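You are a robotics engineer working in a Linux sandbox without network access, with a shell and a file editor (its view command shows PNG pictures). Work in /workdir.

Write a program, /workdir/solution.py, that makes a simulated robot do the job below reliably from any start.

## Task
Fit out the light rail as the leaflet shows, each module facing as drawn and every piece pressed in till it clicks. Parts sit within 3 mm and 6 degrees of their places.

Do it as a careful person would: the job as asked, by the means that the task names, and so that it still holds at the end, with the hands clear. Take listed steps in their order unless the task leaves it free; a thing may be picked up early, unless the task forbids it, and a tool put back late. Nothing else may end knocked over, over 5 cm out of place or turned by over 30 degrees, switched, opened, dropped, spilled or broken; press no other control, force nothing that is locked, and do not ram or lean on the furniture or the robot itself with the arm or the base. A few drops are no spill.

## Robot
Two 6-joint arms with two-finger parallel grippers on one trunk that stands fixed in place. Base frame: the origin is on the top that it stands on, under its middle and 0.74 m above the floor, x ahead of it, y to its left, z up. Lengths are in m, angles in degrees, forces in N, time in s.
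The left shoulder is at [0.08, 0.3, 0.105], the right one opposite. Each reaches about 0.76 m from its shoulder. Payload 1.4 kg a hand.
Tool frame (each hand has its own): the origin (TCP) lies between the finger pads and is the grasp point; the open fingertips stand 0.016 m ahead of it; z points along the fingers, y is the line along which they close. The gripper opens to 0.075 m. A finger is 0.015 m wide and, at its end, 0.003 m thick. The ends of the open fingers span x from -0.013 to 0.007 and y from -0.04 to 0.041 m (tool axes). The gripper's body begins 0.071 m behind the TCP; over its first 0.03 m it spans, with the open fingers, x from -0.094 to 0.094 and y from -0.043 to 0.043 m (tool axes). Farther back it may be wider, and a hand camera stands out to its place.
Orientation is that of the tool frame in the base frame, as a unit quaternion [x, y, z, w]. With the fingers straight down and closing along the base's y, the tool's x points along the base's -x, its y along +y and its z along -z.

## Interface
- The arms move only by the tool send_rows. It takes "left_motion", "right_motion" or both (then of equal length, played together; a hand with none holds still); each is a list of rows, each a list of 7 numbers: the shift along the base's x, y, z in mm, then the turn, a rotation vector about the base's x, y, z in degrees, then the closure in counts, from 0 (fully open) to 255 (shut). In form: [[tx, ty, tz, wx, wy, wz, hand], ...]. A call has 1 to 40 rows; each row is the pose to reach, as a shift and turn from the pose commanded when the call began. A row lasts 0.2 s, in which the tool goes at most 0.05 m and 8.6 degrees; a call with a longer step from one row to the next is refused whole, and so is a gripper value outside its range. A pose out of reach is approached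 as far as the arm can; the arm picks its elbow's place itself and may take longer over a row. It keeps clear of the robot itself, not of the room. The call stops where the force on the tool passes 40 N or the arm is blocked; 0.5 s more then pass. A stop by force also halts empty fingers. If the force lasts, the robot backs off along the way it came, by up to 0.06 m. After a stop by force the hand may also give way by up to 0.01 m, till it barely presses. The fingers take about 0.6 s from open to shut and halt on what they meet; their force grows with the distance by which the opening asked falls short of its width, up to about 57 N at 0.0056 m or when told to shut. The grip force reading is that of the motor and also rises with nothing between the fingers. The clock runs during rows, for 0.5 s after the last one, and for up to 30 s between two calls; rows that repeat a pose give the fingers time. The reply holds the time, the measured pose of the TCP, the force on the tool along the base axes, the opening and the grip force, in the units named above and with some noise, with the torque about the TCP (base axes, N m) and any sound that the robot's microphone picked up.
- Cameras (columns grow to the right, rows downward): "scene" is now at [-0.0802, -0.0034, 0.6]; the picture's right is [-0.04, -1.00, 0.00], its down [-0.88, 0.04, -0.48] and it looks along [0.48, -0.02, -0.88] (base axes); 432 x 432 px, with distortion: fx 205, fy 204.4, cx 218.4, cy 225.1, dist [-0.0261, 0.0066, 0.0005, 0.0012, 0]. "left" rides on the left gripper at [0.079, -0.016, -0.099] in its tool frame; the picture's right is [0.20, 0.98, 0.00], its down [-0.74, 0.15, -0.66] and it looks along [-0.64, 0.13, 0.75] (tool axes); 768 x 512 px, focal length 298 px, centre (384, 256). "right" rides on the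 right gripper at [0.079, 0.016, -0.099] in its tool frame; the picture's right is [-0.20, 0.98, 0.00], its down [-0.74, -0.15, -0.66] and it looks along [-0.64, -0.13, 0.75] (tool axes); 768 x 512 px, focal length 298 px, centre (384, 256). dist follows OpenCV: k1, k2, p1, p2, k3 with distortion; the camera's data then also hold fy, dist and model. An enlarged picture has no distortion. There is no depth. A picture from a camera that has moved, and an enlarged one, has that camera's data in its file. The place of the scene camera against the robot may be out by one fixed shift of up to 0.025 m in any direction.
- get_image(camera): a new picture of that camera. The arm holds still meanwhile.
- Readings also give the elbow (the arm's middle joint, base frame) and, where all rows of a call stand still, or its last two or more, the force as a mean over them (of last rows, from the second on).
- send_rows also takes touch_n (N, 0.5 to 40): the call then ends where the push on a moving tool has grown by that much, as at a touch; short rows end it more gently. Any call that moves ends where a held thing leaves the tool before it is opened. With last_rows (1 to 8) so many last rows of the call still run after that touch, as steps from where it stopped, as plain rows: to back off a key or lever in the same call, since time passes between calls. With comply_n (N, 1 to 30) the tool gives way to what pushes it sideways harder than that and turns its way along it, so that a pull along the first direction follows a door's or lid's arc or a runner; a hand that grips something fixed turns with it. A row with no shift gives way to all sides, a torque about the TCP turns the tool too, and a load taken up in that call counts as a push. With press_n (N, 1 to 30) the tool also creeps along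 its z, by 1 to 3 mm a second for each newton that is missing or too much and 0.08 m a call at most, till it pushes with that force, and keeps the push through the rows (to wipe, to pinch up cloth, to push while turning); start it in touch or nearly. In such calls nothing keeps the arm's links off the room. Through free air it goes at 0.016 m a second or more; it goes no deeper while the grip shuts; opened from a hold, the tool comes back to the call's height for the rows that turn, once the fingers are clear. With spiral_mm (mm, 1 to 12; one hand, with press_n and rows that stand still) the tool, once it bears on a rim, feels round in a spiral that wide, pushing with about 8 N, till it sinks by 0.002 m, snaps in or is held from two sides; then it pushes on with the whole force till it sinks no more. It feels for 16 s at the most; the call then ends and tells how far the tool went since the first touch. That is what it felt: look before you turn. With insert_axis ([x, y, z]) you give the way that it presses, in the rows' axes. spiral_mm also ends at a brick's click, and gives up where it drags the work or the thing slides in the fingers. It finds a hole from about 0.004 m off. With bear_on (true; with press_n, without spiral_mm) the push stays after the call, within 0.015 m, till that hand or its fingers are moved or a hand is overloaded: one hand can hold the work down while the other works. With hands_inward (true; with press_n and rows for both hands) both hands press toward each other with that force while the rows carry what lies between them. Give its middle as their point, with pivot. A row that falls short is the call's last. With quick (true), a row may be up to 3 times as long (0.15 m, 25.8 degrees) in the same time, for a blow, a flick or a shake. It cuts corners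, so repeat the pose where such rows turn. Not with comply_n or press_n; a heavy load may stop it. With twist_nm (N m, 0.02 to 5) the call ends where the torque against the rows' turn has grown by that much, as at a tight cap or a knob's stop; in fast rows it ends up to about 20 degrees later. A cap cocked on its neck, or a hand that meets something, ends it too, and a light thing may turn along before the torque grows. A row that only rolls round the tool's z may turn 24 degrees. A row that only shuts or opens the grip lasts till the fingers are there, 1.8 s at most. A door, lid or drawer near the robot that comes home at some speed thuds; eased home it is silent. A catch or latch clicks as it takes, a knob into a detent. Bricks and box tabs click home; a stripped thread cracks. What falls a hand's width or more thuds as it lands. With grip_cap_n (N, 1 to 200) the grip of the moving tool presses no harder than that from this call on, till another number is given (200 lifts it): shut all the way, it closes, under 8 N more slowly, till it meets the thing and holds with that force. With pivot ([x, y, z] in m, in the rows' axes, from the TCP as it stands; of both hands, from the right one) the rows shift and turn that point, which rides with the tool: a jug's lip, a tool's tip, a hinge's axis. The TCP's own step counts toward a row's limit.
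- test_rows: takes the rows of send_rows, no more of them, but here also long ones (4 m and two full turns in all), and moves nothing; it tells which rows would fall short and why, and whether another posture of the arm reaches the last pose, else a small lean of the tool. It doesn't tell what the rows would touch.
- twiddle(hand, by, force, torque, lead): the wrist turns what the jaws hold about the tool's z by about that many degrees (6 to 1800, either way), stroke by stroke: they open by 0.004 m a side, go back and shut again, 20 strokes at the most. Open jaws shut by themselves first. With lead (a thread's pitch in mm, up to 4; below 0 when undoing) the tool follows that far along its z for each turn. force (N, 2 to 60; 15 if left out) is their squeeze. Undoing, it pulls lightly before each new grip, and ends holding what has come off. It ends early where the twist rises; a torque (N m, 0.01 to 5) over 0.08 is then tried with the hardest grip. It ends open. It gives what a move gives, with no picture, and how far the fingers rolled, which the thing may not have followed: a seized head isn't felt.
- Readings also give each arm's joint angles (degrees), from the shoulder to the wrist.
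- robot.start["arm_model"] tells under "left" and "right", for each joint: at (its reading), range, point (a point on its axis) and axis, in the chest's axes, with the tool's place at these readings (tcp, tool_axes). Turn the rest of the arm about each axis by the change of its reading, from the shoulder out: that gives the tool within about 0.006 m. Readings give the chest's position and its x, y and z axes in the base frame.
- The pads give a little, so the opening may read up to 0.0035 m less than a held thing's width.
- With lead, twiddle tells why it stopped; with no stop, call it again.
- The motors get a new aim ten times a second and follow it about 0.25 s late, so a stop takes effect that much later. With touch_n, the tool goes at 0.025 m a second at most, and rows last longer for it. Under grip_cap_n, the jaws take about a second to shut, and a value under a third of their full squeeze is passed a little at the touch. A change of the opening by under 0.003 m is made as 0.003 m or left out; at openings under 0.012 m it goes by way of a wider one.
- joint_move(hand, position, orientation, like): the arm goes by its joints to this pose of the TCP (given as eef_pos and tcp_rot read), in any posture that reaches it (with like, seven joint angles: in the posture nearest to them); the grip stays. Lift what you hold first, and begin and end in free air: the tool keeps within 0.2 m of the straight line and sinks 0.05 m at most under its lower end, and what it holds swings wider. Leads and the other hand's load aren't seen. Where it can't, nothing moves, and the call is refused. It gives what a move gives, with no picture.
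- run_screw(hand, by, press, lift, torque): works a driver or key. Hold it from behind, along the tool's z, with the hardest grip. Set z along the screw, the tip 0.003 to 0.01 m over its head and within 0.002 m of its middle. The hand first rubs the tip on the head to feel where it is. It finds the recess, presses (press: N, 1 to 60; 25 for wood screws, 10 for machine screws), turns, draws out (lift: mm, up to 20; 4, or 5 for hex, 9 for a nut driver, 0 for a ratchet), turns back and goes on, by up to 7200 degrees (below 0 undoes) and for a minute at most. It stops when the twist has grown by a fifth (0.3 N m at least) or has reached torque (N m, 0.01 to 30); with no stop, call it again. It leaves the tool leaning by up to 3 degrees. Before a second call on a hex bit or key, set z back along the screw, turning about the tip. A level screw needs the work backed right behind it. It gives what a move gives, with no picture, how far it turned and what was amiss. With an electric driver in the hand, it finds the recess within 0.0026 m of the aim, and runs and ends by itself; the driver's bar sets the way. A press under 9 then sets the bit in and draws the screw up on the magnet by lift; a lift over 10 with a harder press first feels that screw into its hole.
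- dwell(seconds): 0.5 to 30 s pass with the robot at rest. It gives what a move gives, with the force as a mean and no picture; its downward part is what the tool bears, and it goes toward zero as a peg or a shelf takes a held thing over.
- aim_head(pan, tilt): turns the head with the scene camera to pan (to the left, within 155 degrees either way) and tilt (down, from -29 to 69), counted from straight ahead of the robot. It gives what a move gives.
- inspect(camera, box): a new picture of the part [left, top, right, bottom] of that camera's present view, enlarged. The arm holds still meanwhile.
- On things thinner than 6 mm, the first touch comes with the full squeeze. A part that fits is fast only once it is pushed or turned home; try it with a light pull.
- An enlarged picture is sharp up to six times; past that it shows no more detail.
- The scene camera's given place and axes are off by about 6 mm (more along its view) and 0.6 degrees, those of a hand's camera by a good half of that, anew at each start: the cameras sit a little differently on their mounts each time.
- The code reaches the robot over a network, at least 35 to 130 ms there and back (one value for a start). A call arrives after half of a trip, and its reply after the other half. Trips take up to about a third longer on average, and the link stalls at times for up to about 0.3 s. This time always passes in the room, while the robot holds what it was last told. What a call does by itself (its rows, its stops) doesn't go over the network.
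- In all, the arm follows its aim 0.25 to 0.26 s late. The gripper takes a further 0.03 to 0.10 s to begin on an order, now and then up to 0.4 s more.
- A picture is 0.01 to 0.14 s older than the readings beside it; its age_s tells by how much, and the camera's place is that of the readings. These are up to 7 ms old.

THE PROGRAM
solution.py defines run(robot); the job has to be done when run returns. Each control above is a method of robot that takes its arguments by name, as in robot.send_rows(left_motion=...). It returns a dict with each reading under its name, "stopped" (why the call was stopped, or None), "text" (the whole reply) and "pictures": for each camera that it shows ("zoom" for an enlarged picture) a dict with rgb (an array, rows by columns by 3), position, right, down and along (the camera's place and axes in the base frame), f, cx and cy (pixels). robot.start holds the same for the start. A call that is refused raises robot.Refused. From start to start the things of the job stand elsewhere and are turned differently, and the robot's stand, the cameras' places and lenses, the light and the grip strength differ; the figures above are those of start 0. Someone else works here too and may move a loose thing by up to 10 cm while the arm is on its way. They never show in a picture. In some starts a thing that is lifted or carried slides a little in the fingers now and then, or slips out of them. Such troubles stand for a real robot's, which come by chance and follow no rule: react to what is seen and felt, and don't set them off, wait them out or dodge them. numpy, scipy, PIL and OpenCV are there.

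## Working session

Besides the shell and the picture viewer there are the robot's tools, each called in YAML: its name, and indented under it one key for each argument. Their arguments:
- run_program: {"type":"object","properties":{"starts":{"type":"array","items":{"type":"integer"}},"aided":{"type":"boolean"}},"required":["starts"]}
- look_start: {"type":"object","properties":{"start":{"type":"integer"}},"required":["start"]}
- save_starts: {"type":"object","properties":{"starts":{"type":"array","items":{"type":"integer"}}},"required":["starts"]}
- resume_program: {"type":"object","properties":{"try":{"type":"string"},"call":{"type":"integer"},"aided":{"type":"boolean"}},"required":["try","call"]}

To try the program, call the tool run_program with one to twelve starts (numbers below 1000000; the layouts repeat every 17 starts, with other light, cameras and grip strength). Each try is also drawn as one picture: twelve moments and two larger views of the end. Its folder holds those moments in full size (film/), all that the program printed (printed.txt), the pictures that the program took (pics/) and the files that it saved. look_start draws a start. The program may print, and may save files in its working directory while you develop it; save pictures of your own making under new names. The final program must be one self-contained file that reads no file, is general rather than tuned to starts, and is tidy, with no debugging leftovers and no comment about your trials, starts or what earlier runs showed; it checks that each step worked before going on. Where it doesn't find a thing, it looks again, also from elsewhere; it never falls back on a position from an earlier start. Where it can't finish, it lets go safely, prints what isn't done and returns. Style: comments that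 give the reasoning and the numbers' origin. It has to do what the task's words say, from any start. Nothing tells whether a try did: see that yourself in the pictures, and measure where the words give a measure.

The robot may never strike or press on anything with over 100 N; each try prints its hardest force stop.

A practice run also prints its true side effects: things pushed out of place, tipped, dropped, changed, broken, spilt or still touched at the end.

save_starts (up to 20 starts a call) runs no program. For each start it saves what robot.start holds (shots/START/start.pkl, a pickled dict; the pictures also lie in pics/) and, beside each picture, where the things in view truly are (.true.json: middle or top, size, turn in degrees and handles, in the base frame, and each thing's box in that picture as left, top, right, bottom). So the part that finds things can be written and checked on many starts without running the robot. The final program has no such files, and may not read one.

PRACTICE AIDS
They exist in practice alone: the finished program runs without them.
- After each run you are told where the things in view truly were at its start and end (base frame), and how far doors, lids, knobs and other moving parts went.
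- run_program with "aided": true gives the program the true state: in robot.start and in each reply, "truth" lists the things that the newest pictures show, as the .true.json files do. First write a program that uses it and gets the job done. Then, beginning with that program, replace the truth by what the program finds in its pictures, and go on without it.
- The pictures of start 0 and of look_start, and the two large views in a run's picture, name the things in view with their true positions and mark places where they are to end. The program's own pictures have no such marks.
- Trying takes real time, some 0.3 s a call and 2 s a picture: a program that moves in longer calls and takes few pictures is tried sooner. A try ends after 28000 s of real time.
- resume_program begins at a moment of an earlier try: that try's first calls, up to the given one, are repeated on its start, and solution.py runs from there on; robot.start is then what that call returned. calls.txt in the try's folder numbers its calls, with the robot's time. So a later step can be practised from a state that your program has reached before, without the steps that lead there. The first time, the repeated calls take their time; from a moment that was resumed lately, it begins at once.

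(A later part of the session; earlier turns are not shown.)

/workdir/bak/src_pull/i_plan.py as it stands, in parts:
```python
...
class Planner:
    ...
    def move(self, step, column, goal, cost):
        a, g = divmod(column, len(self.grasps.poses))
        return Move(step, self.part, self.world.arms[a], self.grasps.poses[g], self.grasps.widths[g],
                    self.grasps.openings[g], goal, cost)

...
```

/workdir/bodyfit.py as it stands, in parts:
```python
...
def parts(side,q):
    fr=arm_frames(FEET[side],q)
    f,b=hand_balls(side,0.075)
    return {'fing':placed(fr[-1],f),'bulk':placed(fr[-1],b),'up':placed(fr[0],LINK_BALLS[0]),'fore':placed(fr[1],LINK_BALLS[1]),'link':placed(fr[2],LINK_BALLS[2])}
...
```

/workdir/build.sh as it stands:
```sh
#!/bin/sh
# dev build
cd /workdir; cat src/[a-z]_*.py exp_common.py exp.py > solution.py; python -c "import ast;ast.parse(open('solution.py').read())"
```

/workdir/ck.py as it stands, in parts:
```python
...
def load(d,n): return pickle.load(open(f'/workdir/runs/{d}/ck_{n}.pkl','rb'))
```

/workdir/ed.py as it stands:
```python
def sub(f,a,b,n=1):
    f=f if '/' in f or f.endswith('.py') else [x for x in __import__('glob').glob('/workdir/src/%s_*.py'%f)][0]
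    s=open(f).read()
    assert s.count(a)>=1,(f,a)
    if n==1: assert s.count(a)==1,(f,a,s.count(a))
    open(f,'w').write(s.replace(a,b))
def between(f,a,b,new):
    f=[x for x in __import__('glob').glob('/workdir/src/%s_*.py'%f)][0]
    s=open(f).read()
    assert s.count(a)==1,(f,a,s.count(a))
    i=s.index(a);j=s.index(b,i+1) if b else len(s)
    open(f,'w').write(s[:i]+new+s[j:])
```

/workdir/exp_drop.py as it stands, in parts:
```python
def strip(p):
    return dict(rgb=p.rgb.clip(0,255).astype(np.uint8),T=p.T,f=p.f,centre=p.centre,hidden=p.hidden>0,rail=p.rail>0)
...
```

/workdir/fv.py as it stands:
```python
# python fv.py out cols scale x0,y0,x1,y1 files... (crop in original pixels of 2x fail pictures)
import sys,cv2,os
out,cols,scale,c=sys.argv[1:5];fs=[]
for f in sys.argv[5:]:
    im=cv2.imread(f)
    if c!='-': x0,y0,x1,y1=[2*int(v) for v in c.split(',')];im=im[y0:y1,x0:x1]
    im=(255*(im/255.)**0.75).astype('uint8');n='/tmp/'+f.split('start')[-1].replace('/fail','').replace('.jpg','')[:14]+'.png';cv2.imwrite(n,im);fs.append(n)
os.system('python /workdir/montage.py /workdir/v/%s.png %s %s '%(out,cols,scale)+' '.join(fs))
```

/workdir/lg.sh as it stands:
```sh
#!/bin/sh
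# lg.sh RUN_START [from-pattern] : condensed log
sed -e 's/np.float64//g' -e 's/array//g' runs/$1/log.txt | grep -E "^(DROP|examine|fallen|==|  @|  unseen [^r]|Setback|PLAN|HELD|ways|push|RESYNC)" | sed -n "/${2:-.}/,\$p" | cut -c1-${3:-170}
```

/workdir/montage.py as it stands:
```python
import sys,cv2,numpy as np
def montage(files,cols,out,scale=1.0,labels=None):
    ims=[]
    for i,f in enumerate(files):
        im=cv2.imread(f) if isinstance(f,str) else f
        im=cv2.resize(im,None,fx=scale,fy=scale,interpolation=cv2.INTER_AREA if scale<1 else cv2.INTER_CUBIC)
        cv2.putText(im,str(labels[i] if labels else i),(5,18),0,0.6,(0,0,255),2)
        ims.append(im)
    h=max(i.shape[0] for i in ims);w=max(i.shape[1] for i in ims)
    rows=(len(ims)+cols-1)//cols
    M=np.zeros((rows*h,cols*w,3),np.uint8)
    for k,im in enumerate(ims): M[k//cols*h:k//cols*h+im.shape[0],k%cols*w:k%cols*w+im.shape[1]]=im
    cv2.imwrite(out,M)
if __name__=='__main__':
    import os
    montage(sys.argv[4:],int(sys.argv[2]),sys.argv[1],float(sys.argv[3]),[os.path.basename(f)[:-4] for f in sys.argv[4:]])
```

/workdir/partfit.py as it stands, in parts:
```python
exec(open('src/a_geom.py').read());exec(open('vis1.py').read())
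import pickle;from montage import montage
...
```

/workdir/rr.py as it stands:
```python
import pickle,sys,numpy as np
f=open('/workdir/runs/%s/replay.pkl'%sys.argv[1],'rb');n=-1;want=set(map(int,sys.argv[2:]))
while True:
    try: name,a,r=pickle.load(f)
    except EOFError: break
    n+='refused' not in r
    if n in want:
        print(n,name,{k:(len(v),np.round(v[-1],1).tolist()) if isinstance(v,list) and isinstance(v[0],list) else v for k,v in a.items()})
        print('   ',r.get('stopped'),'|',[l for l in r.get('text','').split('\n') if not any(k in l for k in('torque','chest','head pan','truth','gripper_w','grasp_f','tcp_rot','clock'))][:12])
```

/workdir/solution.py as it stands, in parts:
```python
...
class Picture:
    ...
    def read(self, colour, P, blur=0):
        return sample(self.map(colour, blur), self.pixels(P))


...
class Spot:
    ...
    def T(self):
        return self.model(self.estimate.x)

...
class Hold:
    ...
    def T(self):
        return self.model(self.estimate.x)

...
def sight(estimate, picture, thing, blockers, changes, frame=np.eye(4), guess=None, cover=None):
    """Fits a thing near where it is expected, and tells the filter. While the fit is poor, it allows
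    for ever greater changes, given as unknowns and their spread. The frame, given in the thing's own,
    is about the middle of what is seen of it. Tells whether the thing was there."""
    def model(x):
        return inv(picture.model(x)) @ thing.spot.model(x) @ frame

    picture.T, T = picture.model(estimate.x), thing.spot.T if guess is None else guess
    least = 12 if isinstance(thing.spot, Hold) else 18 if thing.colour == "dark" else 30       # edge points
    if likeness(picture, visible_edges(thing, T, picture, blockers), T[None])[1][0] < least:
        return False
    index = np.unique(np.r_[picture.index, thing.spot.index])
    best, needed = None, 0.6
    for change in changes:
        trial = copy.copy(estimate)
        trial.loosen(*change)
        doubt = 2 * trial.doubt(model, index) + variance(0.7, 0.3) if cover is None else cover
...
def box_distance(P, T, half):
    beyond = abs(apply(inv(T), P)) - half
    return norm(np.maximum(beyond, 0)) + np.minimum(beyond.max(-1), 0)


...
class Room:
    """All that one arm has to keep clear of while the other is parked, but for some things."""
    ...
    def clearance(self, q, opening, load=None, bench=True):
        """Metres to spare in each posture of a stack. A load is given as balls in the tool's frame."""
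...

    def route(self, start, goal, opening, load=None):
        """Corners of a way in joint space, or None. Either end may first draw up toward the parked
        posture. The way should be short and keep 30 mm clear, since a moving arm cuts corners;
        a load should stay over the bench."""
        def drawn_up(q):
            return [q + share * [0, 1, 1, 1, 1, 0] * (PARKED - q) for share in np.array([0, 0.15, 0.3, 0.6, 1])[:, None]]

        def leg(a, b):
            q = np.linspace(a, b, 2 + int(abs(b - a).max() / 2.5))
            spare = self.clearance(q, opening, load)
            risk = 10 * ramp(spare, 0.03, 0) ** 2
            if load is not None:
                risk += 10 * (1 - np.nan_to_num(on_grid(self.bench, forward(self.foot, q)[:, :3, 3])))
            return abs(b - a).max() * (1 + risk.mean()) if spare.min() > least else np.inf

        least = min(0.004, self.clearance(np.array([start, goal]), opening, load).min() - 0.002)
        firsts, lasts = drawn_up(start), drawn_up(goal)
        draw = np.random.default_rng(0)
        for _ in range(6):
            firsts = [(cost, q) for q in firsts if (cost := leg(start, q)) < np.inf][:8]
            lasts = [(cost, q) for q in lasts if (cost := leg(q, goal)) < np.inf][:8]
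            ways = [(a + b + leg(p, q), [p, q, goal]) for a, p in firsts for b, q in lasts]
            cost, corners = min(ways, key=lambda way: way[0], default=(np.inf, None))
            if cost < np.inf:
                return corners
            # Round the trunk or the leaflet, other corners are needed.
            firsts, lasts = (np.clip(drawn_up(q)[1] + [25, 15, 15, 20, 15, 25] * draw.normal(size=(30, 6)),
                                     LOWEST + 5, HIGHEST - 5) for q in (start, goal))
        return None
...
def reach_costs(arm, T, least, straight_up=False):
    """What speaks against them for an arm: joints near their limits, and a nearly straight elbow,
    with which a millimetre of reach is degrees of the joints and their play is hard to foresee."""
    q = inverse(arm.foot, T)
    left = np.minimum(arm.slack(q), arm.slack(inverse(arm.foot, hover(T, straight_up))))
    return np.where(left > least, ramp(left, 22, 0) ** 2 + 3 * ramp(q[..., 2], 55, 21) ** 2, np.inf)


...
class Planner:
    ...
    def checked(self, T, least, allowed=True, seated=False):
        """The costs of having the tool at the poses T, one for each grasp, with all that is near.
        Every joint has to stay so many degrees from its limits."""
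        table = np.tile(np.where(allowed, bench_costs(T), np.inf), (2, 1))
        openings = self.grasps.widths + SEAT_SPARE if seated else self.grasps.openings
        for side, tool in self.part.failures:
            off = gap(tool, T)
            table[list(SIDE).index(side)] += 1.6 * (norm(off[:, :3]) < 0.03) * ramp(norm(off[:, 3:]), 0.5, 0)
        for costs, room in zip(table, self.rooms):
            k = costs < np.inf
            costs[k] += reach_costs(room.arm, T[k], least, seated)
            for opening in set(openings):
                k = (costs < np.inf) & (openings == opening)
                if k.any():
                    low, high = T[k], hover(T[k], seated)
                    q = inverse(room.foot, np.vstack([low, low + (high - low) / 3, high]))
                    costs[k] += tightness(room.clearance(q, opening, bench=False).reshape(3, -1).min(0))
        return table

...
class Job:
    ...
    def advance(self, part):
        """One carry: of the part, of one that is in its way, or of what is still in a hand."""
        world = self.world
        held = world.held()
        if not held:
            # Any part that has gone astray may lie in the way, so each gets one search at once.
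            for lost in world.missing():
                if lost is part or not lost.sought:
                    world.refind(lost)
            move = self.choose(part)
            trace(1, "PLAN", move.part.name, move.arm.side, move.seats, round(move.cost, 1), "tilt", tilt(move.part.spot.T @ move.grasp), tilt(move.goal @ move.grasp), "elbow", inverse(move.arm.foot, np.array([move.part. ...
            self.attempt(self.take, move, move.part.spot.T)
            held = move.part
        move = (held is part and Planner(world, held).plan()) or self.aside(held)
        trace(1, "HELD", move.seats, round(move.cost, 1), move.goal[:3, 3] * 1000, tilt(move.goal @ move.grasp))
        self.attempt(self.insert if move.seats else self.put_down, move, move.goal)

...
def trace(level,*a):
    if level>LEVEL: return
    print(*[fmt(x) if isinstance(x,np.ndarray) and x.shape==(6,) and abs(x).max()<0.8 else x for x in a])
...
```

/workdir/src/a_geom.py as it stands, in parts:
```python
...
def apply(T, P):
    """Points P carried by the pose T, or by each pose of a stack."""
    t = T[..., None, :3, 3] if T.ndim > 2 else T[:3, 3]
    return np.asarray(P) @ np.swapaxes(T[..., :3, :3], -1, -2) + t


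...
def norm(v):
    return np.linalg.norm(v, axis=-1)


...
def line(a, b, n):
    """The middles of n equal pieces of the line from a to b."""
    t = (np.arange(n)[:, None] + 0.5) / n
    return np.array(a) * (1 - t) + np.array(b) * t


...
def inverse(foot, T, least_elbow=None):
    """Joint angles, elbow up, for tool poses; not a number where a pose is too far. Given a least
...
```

```bash
cd /workdir; ls resume.txt 2>/dev/null; for s in 86 85 94 98; do echo "### $s"; ./lg.sh 041_start$s . 190 | grep -v "^ways\|@call" | sed -e 's/ module//; s/; the commanded pose.*//' | awk '/^(PLAN|HELD)/{printf "%s | ",$0; next}{print}' | grep -v "^PLAN [a-z ]* True[^|]*| HELD True[^|]*| ==" ; done
```

```text
### 86
== survey call 65 clock 108 real 63
push left [ 0  1  2  7  8  9 10 11 12 13 14 19 20 21 22 23 24 25 31 32 33 34 35] [ 21.22 -10.93 -19.57  12.66  -9.94 -12.4   19.01  21.22  23.56  19.3    6.47  22.1   21.34  21.51  21.34  22
pushed [1.23 15.64 0.00 | 0.00 0.00 -9.00] [8.68 23.39 0.00 | 0.00 0.00 -8.38]
PLAN feed left False 5.6 tilt 48 48 elbow [ 49. 148.] | HELD False 3.4 [250. 130.  13.] 48 | PLAN feed left True 0.7 tilt 0 0 elbow [118.  92.] |   unseen second end cap 102
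Setback: the second end cap isn't where it was
examine second end cap [0.38 0.19 0.01] [((0.93), 50, ([394.26, 186.06,  10.54]), 91), ((0.87), 47, ([393.25, 186.44,  13.88]), 94)]
fallen True [0.46 0.00 0.00 | 0.00 1.30 0.02]
PLAN green left False 4.5 tilt 50 50 elbow [ 51. 147.] |   unseen green 163
  unseen green 165
  unseen green 167
HELD False 3.6 [250. 130.  13.] 50 | PLAN green left True 0.7 tilt 0 0 elbow [119.  91.] | HELD True 0.6 [403.42 101.43  20.  ] 0 | == green True call 206 clock 326 real 175
PLAN white left False 3.1 tilt 5 5 elbow [112. 122.] | HELD False 3.1 [310. 250.  13.] 5 | PLAN white left True 1.1 tilt 15 15 elbow [126.  72.] | HELD True 1.1 [491.64 189.13  20.  ] 15 | == white True call 295 clock 444 real 241
PLAN yellow right False 3.3 tilt 5 5 elbow [ 95. 116.] | HELD False 3.3 [190. -50.  13.] 5 | PLAN yellow left True 1.2 tilt 20 20 elbow [100.  63.] | HELD True 1.1 [535.5  232.62  20.  ] 20 | == yellow True call 346 clock 524 real 282
PLAN purple right False 3.4 tilt 5 5 elbow [132. 118.] | HELD False 3.5 [ 250. -110.   13.] 5 | PLAN purple left True 1.4 tilt 30 30 elbow [82. 60.] | HELD True 1.4 [579.45 276.49  20.  ] 30 | == purple True call 400 clock 611 real 327
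PLAN first end cap right False 4.5 tilt 45 -37 elbow [136. 105.] | HELD False 3.2 [130.    70.    16.65] -36 | PLAN first end cap left True 0.3 tilt 0 0 elbow [121.  90.] | HELD True 0.2 [328.89  26.55  22.5 ] 0 | == first end cap True call 450 clock 696 real 373
PLAN second end cap right False 6.4 tilt 45 -37 elbow [ 48. 141.] |   unseen second end cap 465
  unseen second end cap 467
HELD False 4.4 [ 250.   -170.     16.65] -36 | PLAN second end cap left True 1.0 tilt 35 35 elbow [81. 53.] | HELD True 0.6 [609.68 308.27  22.5 ] 36 |   unseen second end cap 504
Setback: it isn't seen in the fingers
HELD True 2.1 [609.8  308.05  22.5 ] 37 |   unseen second end cap 521
Setback: it isn't seen in the fingers
HELD True 3.7 [609.86 308.02  22.5 ] 37 |   unseen second end cap 538
Setback: it isn't seen in the fingers
HELD True 5.3 [609.89 308.    22.5 ] 38 |   unseen second end cap 557
Setback: it isn't seen in the fingers
HELD True 6.9 [609.89 308.    22.5 ] 38 |   unseen second end cap 573
Setback: it isn't seen in the fingers
HELD True 8.4 [609.9 308.   22.5] 38 |   unseen second end cap 590
Setback: it isn't seen in the fingers
HELD True 10.0 [609.91 308.    22.5 ] 38 | == second end cap True call 613 clock 915 real 519
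### 85
== survey call 69 clock 101 real 63
PLAN feed left False 5.9 tilt 50 50 elbow [ 45. 148.] | HELD False 3.4 [370. 370.  13.] 50 | PLAN feed left True 0.6 tilt 0 0 elbow [109. 120.] | HELD True 0.7 [283.06 133.81  20.  ] 0 | == feed True call 129 clock 180 real 104
PLAN green left True 1.6 tilt -15 -15 elbow [ 53. 121.] | Setback: the left arm stopped: stopped in row 6 (left hand): the held thing left the tool
examine green [0.53 0.49 0.01] [((0.9), 121, ([529.01, 500.82,  12.29]), 1), ((0.98), 132, ([531.3 , 497.84,  13.53]), 0)]
fallen True [0.00 0.00 0.53 | 0.05 0.46 0.00]
PLAN green left True 1.3 tilt 25 25 elbow [ 53. 118.] | HELD False 3.3 [310.   370.    16.69] 17 | PLAN green left True 0.6 tilt 0 0 elbow [119. 109.] | HELD True 0.6 [328.21 173.33  20.  ] 0 | Setback: the left arm stopped: stopped in row 5 (left hand): the held thing left the tool
examine green [0.3  0.33 0.01] [((0.97), 131, ([308.1 , 333.42,  12.43]), 1), ((0.99), 132, ([307.79, 334.4 ,  13.99]), 1)]
fallen True [0.00 0.00 0.99 | 0.27 -1.10 0.00]
PLAN red right False 2.7 tilt 0 0 elbow [96. 99.] | HELD False 2.7 [190.  10.  13.] 0 | PLAN red left True 0.7 tilt 5 5 elbow [104. 103.] | HELD True 0.9 [371.66 217.1   20.  ] 5 | == red True call 284 clock 401 real 219
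PLAN yellow left False 2.9 tilt 0 0 elbow [118. 125.] | HELD False 2.9 [310. 370.  13.] 1 | Setback: the left arm stopped: stopped in row 5 (left hand): the held thing left the tool
examine yellow [0.21 0.07 0.01] [((1.0), 74, ([202.61,  78.96,  16.69]), 170), ((1.0), 69, ([203.79,  78.33,  15.01]), 170)]
fallen False [0.00 0.00 -3.69 | 0.17 -10.29 -0.00]
PLAN yellow left False 3.0 tilt 40 -40 elbow [144. 108.] | HELD False 2.5 [130. -50.  29.] -41 | PLAN yellow right False 4.7 tilt 45 -37 elbow [138. 120.] | HELD False 4.2 [130.    10.    20.07] -28 | PLAN yellow left True 1.0 tilt 5 5 elbow [111.  76.] | HELD True 0.9 [458.72 304.12  20.  ] 5 | == yellow True call 416 clock 583 real 324
PLAN purple right False 3.0 tilt 0 0 elbow [142. 131.] | HELD False 3.0 [  70. -110.   13.] 0 | PLAN purple left True 1.0 tilt 15 15 elbow [90. 70.] | HELD True 0.9 [502.01 348.78  20.  ] 15 | == purple True call 470 clock 668 real 369
PLAN first end cap left False 5.5 tilt 40 -34 elbow [149. 138.] | HELD False 4.2 [310.   310.    17.52] -34 | PLAN first end cap left True 0.3 tilt 5 5 elbow [121. 117.] | HELD True 0.3 [251.87  98.14  22.5 ] 5 | == first end cap True call 520 clock 740 real 413
PLAN second end cap right False 8.7 tilt 0 0 elbow [ 58. 133.] | HELD False 7.6 [ 130. -110.   11.] 0 | PLAN second end cap left False 4.9 tilt 40 -42 elbow [ 86. 150.] | HELD False 3.4 [130.    70.    16.65] -41 | PLAN second end cap left True 0.4 tilt 20 20 elbow [133.  62.] | HELD True 0.4 [533.05 379.26  22.5 ] 20 | == second end cap True call 597 clock 870 real 486
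### 94
== survey call 62 clock 93 real 61
PLAN feed left False 2.9 tilt 5 5 elbow [101. 120.] | HELD False 2.9 [310. 430.  13.] 5 | PLAN feed left True 0.9 tilt 10 10 elbow [119.  72.] | HELD True 0.9 [489.29 365.82  20.  ] 10 | == feed True call 114 clock 166 real 100
PLAN yellow left False 4.5 tilt 50 50 elbow [ 52. 150.] | HELD False 3.3 [130.  70.  13.] 47 | PLAN yellow left True 0.6 tilt 0 0 elbow [121. 116.] | HELD True 0.1 [312.4  190.82  20.  ] -1 | == yellow True call 278 clock 377 real 222
PLAN first end cap left False 8.1 tilt 15 15 elbow [ 70. 140.] | HELD False 7.6 [-50. 130.  11.] 15 | PLAN first end cap left False 4.6 tilt 40 -42 elbow [146. 147.] | HELD False 3.4 [250.   430.    16.65] -42 | Setback: the left arm stopped: stopped in row 25 (left hand): the held thing left the tool
examine first end cap [0.48 0.43 0.01] [((1.0), 51, ([474.11, 425.98,   9.98]), 90), ((0.96), 52, ([474.64, 425.3 ,   9.53]), 89)]
fallen True [1.02 0.00 0.00 | -0.00 -0.43 -0.20]
PLAN first end cap left False 8.4 tilt 25 25 elbow [ 96. 103.] | HELD False 7.5 [ 130. -110.   11.] 25 | PLAN first end cap left False 4.9 tilt 40 -42 elbow [ 85. 141.] | HELD False 3.4 [250.   430.    16.65] -42 | PLAN first end cap left True 0.3 tilt 20 20 elbow [134.  72.] | HELD True 0.3 [520.07 395.54  22.5 ] 20 | == first end cap True call 434 clock 606 real 358
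PLAN second end cap left False 4.4 tilt 45 -37 elbow [106. 139.] | HELD False 3.0 [310.   310.    16.65] -37 | PLAN second end cap left True 0.1 tilt 0 0 elbow [121. 123.] | HELD True 0.1 [237.44 115.18  22.5 ] 0 | == second end cap True call 487 clock 684 real 405
### 98
== survey call 64 clock 94 real 59
PLAN feed left True 1.4 tilt 30 30 elbow [131.  97.] |   unseen green 70
  unseen green 70
  unseen green 70
  unseen green 70
Setback: the green isn't where it was
examine green [0.28 0.03 0.01] [((0.99), 133, ([286.48,  37.72,  12.07]), 0), ((0.99), 134, ([286.59,  37.31,  12.47]), 1)]
fallen True [0.00 0.00 -0.53 | 1.32 0.36 -0.00]
PLAN red left False 3.4 tilt 25 25 elbow [ 56. 137.] | HELD False 3.0 [130.  70.  13.] 25 | PLAN red left True 0.8 tilt 10 10 elbow [127. 103.] | HELD True 0.7 [398.39 279.33  20.  ] 9 | == red True call 199 clock 289 real 168
PLAN yellow left False 2.9 tilt 10 10 elbow [122. 130.] | HELD False 2.6 [250. 430.  13.] 10 | PLAN yellow left True 0.6 tilt 0 0 elbow [122. 116.] | HELD True 0.5 [310.43 192.49  20.  ] 0 | == yellow True call 284 clock 400 real 229
PLAN purple left False 3.9 tilt 45 45 elbow [ 55. 137.] | HELD False 3.2 [310. 310.  13.] 45 | PLAN purple left True 0.6 tilt 0 0 elbow [121. 125.] | HELD True 0.6 [265.79 148.33  20.  ] 1 | == purple True call 333 clock 468 real 266
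PLAN first end cap left False 7.3 tilt 5 5 elbow [ 85. 112.] | HELD False 6.9 [130.  10.  11.] 5 | PLAN first end cap right False 4.6 tilt 40 -42 elbow [117. 107.] | HELD False 3.4 [130.    70.    16.65] -41 | PLAN first end cap left True 0.3 tilt 20 20 elbow [133.  72.] | HELD True 0.4 [517.68 397.46  22.5 ] 20 | == first end cap True call 406 clock 587 real 333
PLAN second end cap left False 10.2 tilt 50 50 elbow [ 39. 132.] | HELD False 7.5 [130.    70.    12.82] 43 | PLAN second end cap right False 4.3 tilt 45 -37 elbow [105. 106.] | HELD False 3.0 [130.    70.    16.65] -36 | PLAN second end cap left True 0.1 tilt 0 0 elbow [120. 123.] | HELD True 0.1 [234.29 118.24  22.5 ] 0 | == second end cap True call 479 clock 707 real 398
```

```bash
cd /workdir && grep -B9 "unseen second end cap 521" runs/041_start86/log.txt | cut -c1-150; grep -B4 "unseen green module 165" runs/041_start86/log.txt | cut -c1-150; grep -A8 "unseen green module 167" runs/041_start86/log.txt | cut -c1-150;  python fv.py f041 2 0.8 134,20,634,320 runs/041_start86/fail_{521,590,165,467}_*
```

```text
Setback: it isn't seen in the fingers
HELD True 2.1 [609.8  308.05  22.5 ] 37
miss [-0.50 -0.27 34.41 | -0.09 -0.21 0.01]
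miss [0.63 0.95 11.54 | 0.41 0.20 0.12]
miss [0.51 1.32 16.34 | 0.38 0.23 -0.22]
miss [0.50 0.27 12.43 | 0.16 0.23 -0.18]
sight second end cap False 0.92 11 moved [-0.00 0.00 0.00 | 0.06 0.00 0.03] sig [0.87 0.71 0.77 | 0.50 1.30 0.64]
sight second end cap False 0.92 11 moved [0.08 0.03 0.02 | 0.06 0.02 0.05] sig [4.33 0.71 4.31 | 0.50 8.57 0.64]
sight second end cap False 0.55 6 moved [1.60 -0.02 -0.28 | -0.34 31.13 -0.47] sig [9.94 0.71 9.93 | 0.50 28.31 0.64]
  unseen second end cap 521
sight green module False 0.94 17 moved [1.73 1.42 -0.11 | -0.48 0.29 1.13] sig [8.72 8.68 1.78 | 0.56 0.45 11.32]
sight green module False 0.14 2 moved [4.19 0.42 -5.13 | 0.35 -0.76 -1.03] sig [13.09 13.04 13.42 | 2.02 1.40 11.42]
  unseen green module 163
take [-0.89 -1.36 -5.63]
  unseen green module 165
  unseen green module 167
take [-0.24  1.06 -5.73]
take [ 0.11 -2.58 -0.76]
grip 0.039 53.1
HELD False 3.6 [250. 130.  13.] 50
put -2.500904062496451 [0.21 -0.16 -2.50 | 0.00 0.00 0.00]
PLAN green module left True 0.7 tilt 0 0 elbow [119.  91.]
take [0.07 0.76 0.6 ]
grip 0.039 52.8
```

View /workdir/v/f041.png

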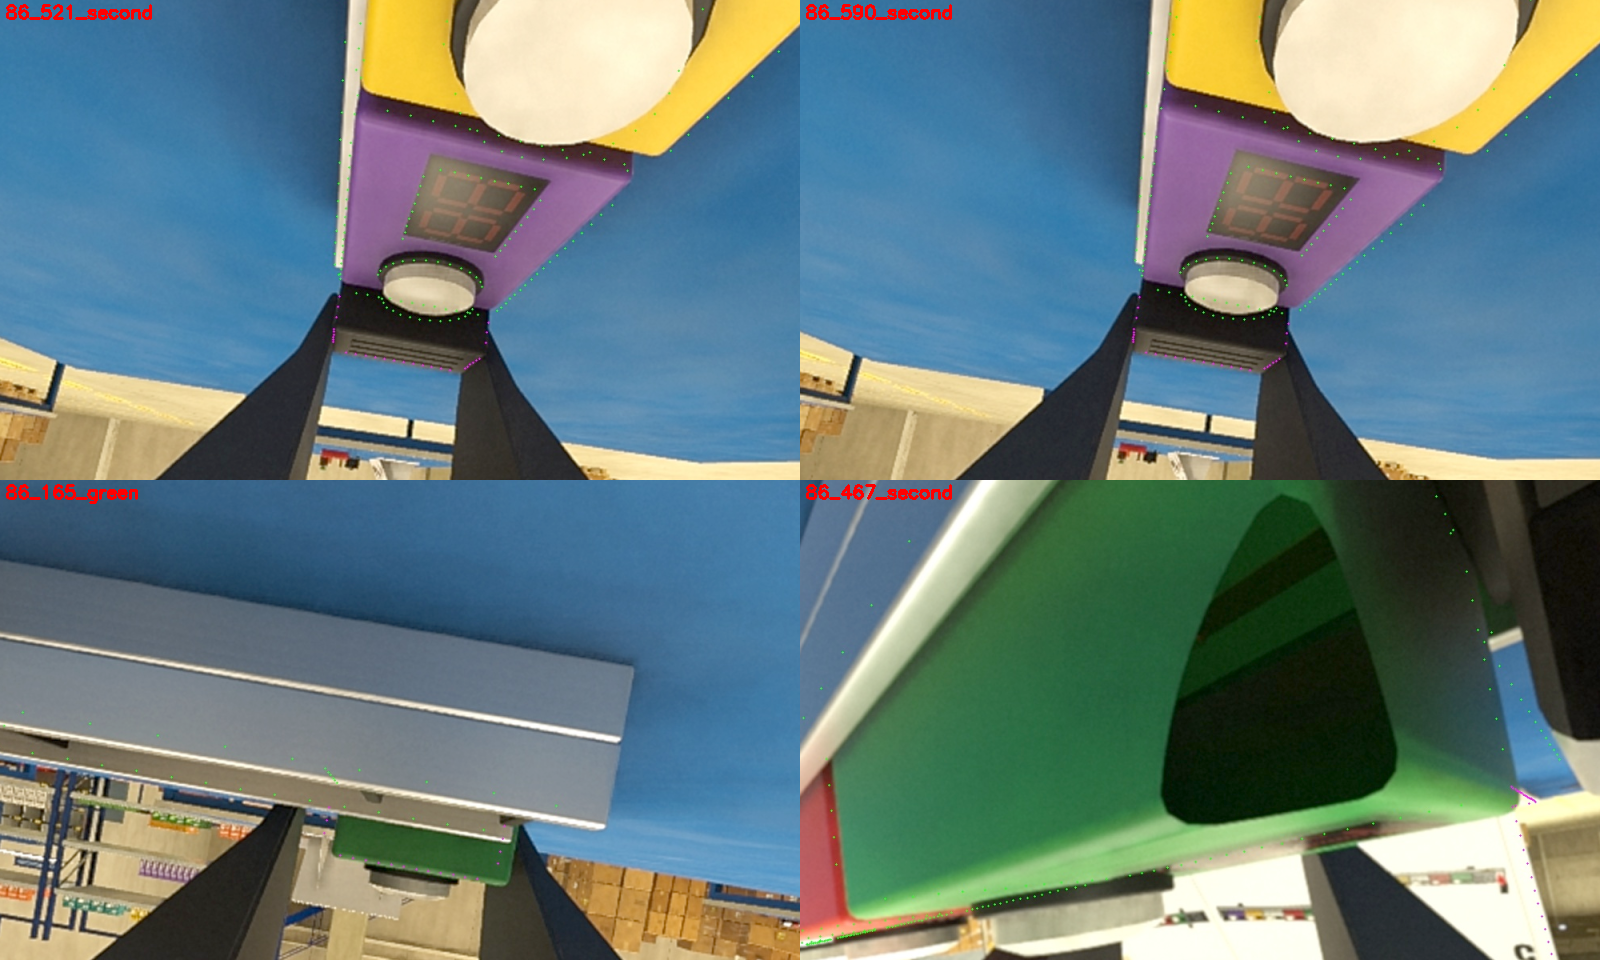

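```bash
cd /workdir && cat > /tmp/e5.py <<'EOF'
exec(open('/workdir/ed.py').read())
sub('d','least = 12 if isinstance','least = 8 if isinstance')
sub('h','''    def route(self''','''    def blinded(self, T):
        """For each tool pose of a stack, whether something is between the camera and the fingers."""
        P = apply(T, line(self.arm.mount[:3, 3], (0, 0, 0), 10))
        return np.any([box_distance(P, *box).min(1) < 0 for box in self.boxes], 0)

    def route(self''')
sub('i','''            costs[k] += reach_costs(room.arm, T[k], least, seated)
''','''            costs[k] += reach_costs(room.arm, T[k], least, seated) + 1.5 * room.blinded(T[k])
''')
sub('l','''[:, 2].round())
''','''[:, 2].round(), "spare", (Room(world, move.arm, move.part).clearance(inverse(move.arm.foot, np.array([move.part.spot.T, move.goal]) @ move.grasp), move.opening, bench=False) * 1000).round())
''')
EOF
python /tmp/e5.py; ./build.sh; cat > final.py <<'EOF'
# builds the final file: header + sources without traces
import glob,re,ast
s=open('/workdir/src/header.txt').read()
for f in sorted(glob.glob('/workdir/src/[a-z]_*.py')):
    t=''.join(l for l in open(f) if not l.lstrip().startswith('trace(') and '#DEV' not in l)
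    s=s.rstrip('\n')+('\n\n' if f.endswith('a_geom.py') else '\n\n\n')+t.strip('\n')+'\n'
s=re.sub(r'\n{4,}','\n\n\n',s);ast.parse(s);assert 'trace' not in s
open('/workdir/solution.py','w').write(s)
print(len(s.split('\n')),'lines; over 120:',[i+1 for i,l in enumerate(s.split('\n')) if len(l)>120])
EOF
cat > src/header.txt <<'EOF'
"""Fits out the light rail: the feed, five light modules and two end caps, as the leaflet shows.

1. The head's camera surveys the bench for the leaflet, the rail and the parts. Each hand's camera
   then looks at the rail, which shows how far that arm's readings are off, and the yellow arrow is
   sought, which tells the rail's ends apart.
2. For each part in the leaflet's order, a close look tells which way round it lies. A planner picks
   an arm and a grasp, with stops on the bench where the part has to be turned or handed over.
3. Every take and every insertion is steered by the hand's camera, which measures the part against
   the fingers and against the rail. The push then grows till the part is heard to snap in.
4. A step that fails is tried again in another way. A part that has been moved or has slipped out
   of the fingers is sought anew, however it lies.

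Lengths are in metres, angles in degrees unless they are in a rotation vector, forces in newtons.
"""
EOF
```

```text
(no output)
```

run_program:
  starts: [104,106,108,114,116,117]
  aided: true

```text
start 104: the program ran to its end; ended at 706 s after 444 calls; force stops 0; side effects: none; picture: runs/042_start104/film.png
truly, at the start (base frame, m): feed module middle [0.229, -0.478, 0.013], turned -153.0 degrees; green light module middle [0.32, -0.471, 0.016], turned 71.0 degrees; red light module middle [0.362, 0.109, 0.016], turned 67.0 degrees; white light module middle [0.374, -0.58, 0.016], turned 20.0 degrees; yellow light module middle [0.14, 0.194, 0.016], turned 161.0 degrees; purple light module middle [0.322, 0.264, 0.016], turned -103.0 degrees; end cap middle [0.336, -0.162, 0.011], turned 106.0 degrees; end cap middle [0.137, -0.412, 0.011], turned 58.0 degrees; light rail leaflet middle [0.546, -0.245, 0.133], turned -88.0 degrees
truly, at the end (base frame, m): feed module middle [0.235, 0.005, 0.021], turned -90.0 degrees; green light module middle [0.235, -0.057, 0.024], turned -90.0 degrees; red light module middle [0.235, -0.119, 0.024], turned -90.0 degrees; white light module middle [0.235, -0.181, 0.024], turned -90.0 degrees; yellow light module middle [0.235, -0.243, 0.024], turned -90.0 degrees; purple light module middle [0.235, -0.305, 0.024], turned -90.0 degrees; end cap middle [0.235, 0.049, 0.023], turned -90.0 degrees; end cap middle [0.235, -0.349, 0.024], turned 90.0 degrees
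DONE {"the first end cap isn't where it was": 1} real 424

start 106: the program ran to its end; ended at 755 s after 482 calls; force stops 0; side effects: none; picture: runs/042_start106/film.png
truly, at the start (base frame, m): feed module middle [0.084, 0.081, 0.013], turned -5.0 degrees; green light module middle [0.115, -0.139, 0.016], turned 0.0 degrees; red light module middle [0.415, 0.193, 0.016], turned -24.0 degrees; white light module middle [0.177, -0.237, 0.016], turned -155.0 degrees; yellow light module middle [0.207, 0.16, 0.016], turned -145.0 degrees; purple light module middle [0.278, 0.08, 0.016], turned -144.0 degrees; end cap middle [0.211, -0.013, 0.011], turned -108.0 degrees; end cap middle [0.034, -0.087, 0.011], turned -97.0 degrees; light rail leaflet middle [0.538, -0.045, 0.133], turned -117.0 degrees
truly, at the end (base frame, m): feed module middle [0.346, 0.226, 0.021], turned -135.0 degrees; green light module middle [0.302, 0.182, 0.024], turned -135.0 degrees; red light module middle [0.258, 0.138, 0.024], turned -135.0 degrees; white light module middle [0.215, 0.094, 0.024], turned -135.0 degrees; yellow light module middle [0.171, 0.051, 0.024], turned -135.0 degrees; purple light module middle [0.127, 0.007, 0.024], turned -135.0 degrees; end cap middle [0.377, 0.257, 0.023], turned -135.0 degrees; end cap middle [0.096, -0.024, 0.023], turned -135.0 degrees
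DONE {"the purple module isn't where it was": 1} real 470

start 108: the program ran to its end; ended at 665 s after 430 calls; force stops 0; side effects: none; picture: runs/042_start108/film.png
truly, at the start (base frame, m): feed module middle [0.38, -0.286, 0.013], turned 92.0 degrees; green light module middle [0.166, -0.496, 0.016], turned -6.0 degrees; red light module middle [0.297, -0.072, 0.016], turned -149.0 degrees; white light module middle [0.327, -0.496, 0.016], turned -45.0 degrees; yellow light module middle [0.21, 0.16, 0.016], turned -138.0 degrees; purple light module middle [0.166, -0.016, 0.016], turned -125.0 degrees; end cap middle [0.294, -0.22, 0.011], turned -12.0 degrees; end cap middle [0.339, 0.043, 0.011], turned 103.0 degrees; light rail leaflet middle [0.572, -0.056, 0.133], turned -97.0 degrees
truly, at the end (base frame, m): feed module middle [0.235, 0.055, 0.021], turned -90.0 degrees; green light module middle [0.235, -0.007, 0.024], turned -90.0 degrees; red light module middle [0.235, -0.069, 0.024], turned -90.0 degrees; white light module middle [0.235, -0.131, 0.024], turned -90.0 degrees; yellow light module middle [0.235, -0.193, 0.024], turned -90.0 degrees; purple light module middle [0.235, -0.255, 0.024], turned -90.0 degrees; end cap middle [0.235, -0.299, 0.023], turned 90.0 degrees; end cap middle [0.235, 0.099, 0.023], turned -90.0 degrees
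DONE {} real 398

start 114: the program ran to its end; ended at 639 s after 436 calls; force stops 0; side effects: none; picture: runs/042_start114/film.png
truly, at the start (base frame, m): feed module middle [0.221, -0.057, 0.013], turned -138.0 degrees; green light module middle [0.17, -0.197, 0.016], turned -19.0 degrees; red light module middle [0.264, 0.224, 0.016], turned -38.0 degrees; white light module middle [-0.059, 0.134, 0.016], turned 137.0 degrees; yellow light module middle [0.681, 0.337, 0.016], turned -141.0 degrees; purple light module middle [0.51, 0.389, 0.016], turned -35.0 degrees; end cap middle [0.471, 0.166, 0.011], turned 56.0 degrees; end cap middle [0.358, 0.04, 0.011], turned 105.0 degrees; light rail leaflet middle [0.557, -0.009, 0.133], turned -138.0 degrees
truly, at the end (base frame, m): feed module middle [0.417, 0.297, 0.021], turned -135.0 degrees; green light module middle [0.373, 0.253, 0.024], turned -135.0 degrees; red light module middle [0.33, 0.209, 0.024], turned -135.0 degrees; white light module middle [0.286, 0.166, 0.024], turned -135.0 degrees; yellow light module middle [0.242, 0.122, 0.024], turned -135.0 degrees; purple light module middle [0.198, 0.078, 0.024], turned -135.0 degrees; end cap middle [0.448, 0.328, 0.023], turned 45.0 degrees; end cap middle [0.167, 0.047, 0.023], turned 45.0 degrees
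DONE {"the green module isn't where it was": 1} real 403

start 116: the program ran to its end; ended at 733 s after 462 calls; force stops 0; side effects: none; picture: runs/042_start116/film.png
truly, at the start (base frame, m): feed module middle [0.334, -0.127, 0.013], turned -106.0 degrees; green light module middle [0.107, 0.153, 0.016], turned 21.0 degrees; red light module middle [0.015, 0.655, 0.016], turned 158.0 degrees; white light module middle [0.354, 0.336, 0.016], turned 51.0 degrees; yellow light module middle [0.176, 0.465, 0.016], turned 17.0 degrees; purple light module middle [0.33, 0.528, 0.016], turned 150.0 degrees; end cap middle [0.341, 0.186, 0.011], turned -108.0 degrees; end cap middle [0.294, 0.05, 0.011], turned -156.0 degrees; light rail leaflet middle [0.552, 0.383, 0.133], turned -104.0 degrees
truly, at the end (base frame, m): feed module middle [0.235, 0.455, 0.021], turned -90.0 degrees; green light module middle [0.235, 0.393, 0.024], turned -90.0 degrees; red light module middle [0.235, 0.331, 0.024], turned -90.0 degrees; white light module middle [0.235, 0.269, 0.024], turned -90.0 degrees; yellow light module middle [0.235, 0.207, 0.024], turned -90.0 degrees; purple light module middle [0.235, 0.145, 0.024], turned -90.0 degrees; end cap middle [0.235, 0.499, 0.023], turned -90.0 degrees; end cap middle [0.235, 0.101, 0.023], turned 90.0 degrees; light rail leaflet middle [0.552, 0.383, 0.133], turned -104.0 degrees
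DONE {"the feed module isn't where it was": 1} real 445

start 117: the program ran to its end; ended at 658 s after 446 calls; force stops 0; side effects: none; picture: runs/042_start117/film.png
truly, at the start (base frame, m): feed module middle [0.225, -0.057, 0.013], turned -38.0 degrees; green light module middle [0.287, -0.203, 0.016], turned -2.0 degrees; red light module middle [0.269, 0.318, 0.016], turned -4.0 degrees; white light module middle [0.075, 0.097, 0.016], turned 74.0 degrees; yellow light module middle [0.577, 0.56, 0.016], turned -57.0 degrees; purple light module middle [0.324, 0.113, 0.016], turned 72.0 degrees; end cap middle [0.539, 0.401, 0.011], turned -67.0 degrees; end cap middle [0.516, 0.266, 0.011], turned -67.0 degrees; light rail leaflet middle [0.561, -0.025, 0.133], turned -145.0 degrees
truly, at the end (base frame, m): feed module middle [0.417, 0.297, 0.021], turned -135.0 degrees; green light module middle [0.373, 0.253, 0.024], turned -135.0 degrees; red light module middle [0.329, 0.209, 0.024], turned -135.0 degrees; white light module middle [0.286, 0.166, 0.024], turned -135.0 degrees; yellow light module middle [0.242, 0.121, 0.024], turned -135.0 degrees; purple light module middle [0.198, 0.077, 0.024], turned -135.0 degrees; end cap middle [0.167, 0.047, 0.023], turned 45.0 degrees; end cap middle [0.448, 0.328, 0.023], turned -135.0 degrees
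DONE {} real 406
```

```bash
cd /workdir && cat > captilt.py <<'EOF'
# last true tilt of the caps in each run
import pickle,sys,glob,numpy as np
for d in sorted(sum([glob.glob('/workdir/runs/%s*'%a) for a in sys.argv[1:]],[])):
    f=open(d+'/replay.pkl','rb');caps={};F=0;txt=set()
    while True:
        try: name,a,r=pickle.load(f)
        except EOFError: break
        for t in r.get('truth',[]):
            if t['name'].startswith('end') and 0.0215<t['centre'][2]<0.0245: caps[tuple(np.round(t['centre'][:2],1))]=t.get('tilt')
        for s in('left','right'):
            if s+'_ft_force' in r: F=max(F,np.linalg.norm(r[s+'_ft_force']))
        txt|={l[:50] for l in r.get('text','').split('\n') if 'heard' in l}
    print(d[-12:],list(caps.values()),round(F),txt)
EOF
python captilt.py 041 042; grep -h "^PLAN" runs/042*/log.txt | sed -e 's/.*spare \[//; s/\]//' | awk '{m=$1<$2?$1:$2; print int(m)}' | sort -n | uniq -c | head -12 | tr '\n' ';'; grep -c unseen runs/042*/log.txt
```

```text
/041_start85 [16, 0, 9, 0] 19 {'heard: snap'}
/041_start86 [10, 0, 10, 2] 22 {'heard: snap'}
/041_start94 [0, 9, 0] 20 {'heard: snap', 'heard: thud'}
/041_start98 [8, 0, 0] 23 {'heard: snap'}
042_start104 [17, 0, 0] 17 {'heard: snap'}
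042_start106 [17, 0, 8, 0] 20 {'heard: snap'}
042_start108 [0, 17, 0] 23 {'heard: snap'}
042_start114 [0, 9, 0] 19 {'heard: snap'}
042_start116 [0, 18, 0] 21 {'heard: snap'}
042_start117 [0, 0] 20 {'heard: snap'}
      2 -1;      2 1;      2 2;      1 3;      2 4;      5 5;     28 6;      1 7;      1 8;      7 9;     10 10;      1 12;runs/042_start104/log.txt:3
runs/042_start106/log.txt:1
runs/042_start108/log.txt:1
runs/042_start114/log.txt:6
runs/042_start116/log.txt:1
runs/042_start117/log.txt:0
```

```bash
cd /workdir && python final.py; awk 'length>120{print FILENAME":"FNR": "$0}' solution.py; python -m pyflakes solution.py 2>&1 | head; python - <<'EOF'
import ast,re,collections
s=open('/workdir/solution.py').read();t=ast.parse(s)
names=collections.Counter(re.findall(r'[A-Za-z_]\w*',s))
for n in ast.walk(t):
    if isinstance(n,(ast.FunctionDef,ast.ClassDef)) and names[n.name]<2: print('unused def',n.name)
    if isinstance(n,ast.FunctionDef):
        st={x.id for x in ast.walk(n) if isinstance(x,ast.Name) and isinstance(x.ctx,ast.Store)}|{a.arg for a in n.args.args}
        ld={x.id for x in ast.walk(n) if isinstance(x,ast.Name) and isinstance(x.ctx,ast.Load)}
        u=st-ld-{'_','self'}
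        if u: print('unused in',n.name,u)
for n in t.body:
    if isinstance(n,ast.Assign):
        for x in ast.walk(n.targets[0]):
            if isinstance(x,ast.Name) and names[x.id]<2: print('unused const',x.id)
print([k for k in re.findall(r'^    "(\w+)": lambda',s,re.M) if s.count('"%s"'%k)<2])
print([n.name for n in ast.walk(t) if isinstance(n,(ast.FunctionDef,ast.ClassDef)) and not ast.get_docstring(n) and n.end_lineno-n.lineno>9])
EOF
```

```text
2278 lines; over 120: [739, 1238, 1413, 1622, 1915]
solution.py:739:     if abs(x) < 0.2 or z < 0.35 or behind(probes, picture.eye, blockers).any() or np.isnan(picture.read("drab", probes)).any():
solution.py:1238:     found = np.array([evolve(lambda poses, _: score(poses, step=2) / 4, T, variance([25, 25, 6], [0.01, 0.01, 7]), variance(60, 25))
solution.py:1413:             return [q + share * [0, 1, 1, 1, 1, 0] * (PARKED - q) for share in np.array([0, 0.15, 0.3, 0.6, 1])[:, None]]
solution.py:1622:                 put[near[:, None], a, k] = costs[k] + reach_costs(room.arm, spots[near] @ (leaning @ grasps.poses)[k], 7)
solution.py:1915:                                    & ~behind(points, picture.eye, self.leaflet.boxes(self.leaflet.spot.T) if self.leaflet.spot else []), 0.1, 1)
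python3.13: No module named pyflakes
unused def run
unused in edges {'eye'}
unused in edges {'eye'}
unused in screens {'T'}
[]
['Part', 'Rail', 'Leaflet', 'visible_edges', 'Estimate', 'Head', 'Job', '__init__', 'edges', 'edges', '__init__', '__init__', '__init__', 'look', 'score', '__init__', 'take', 'put_down', 'insert']
```

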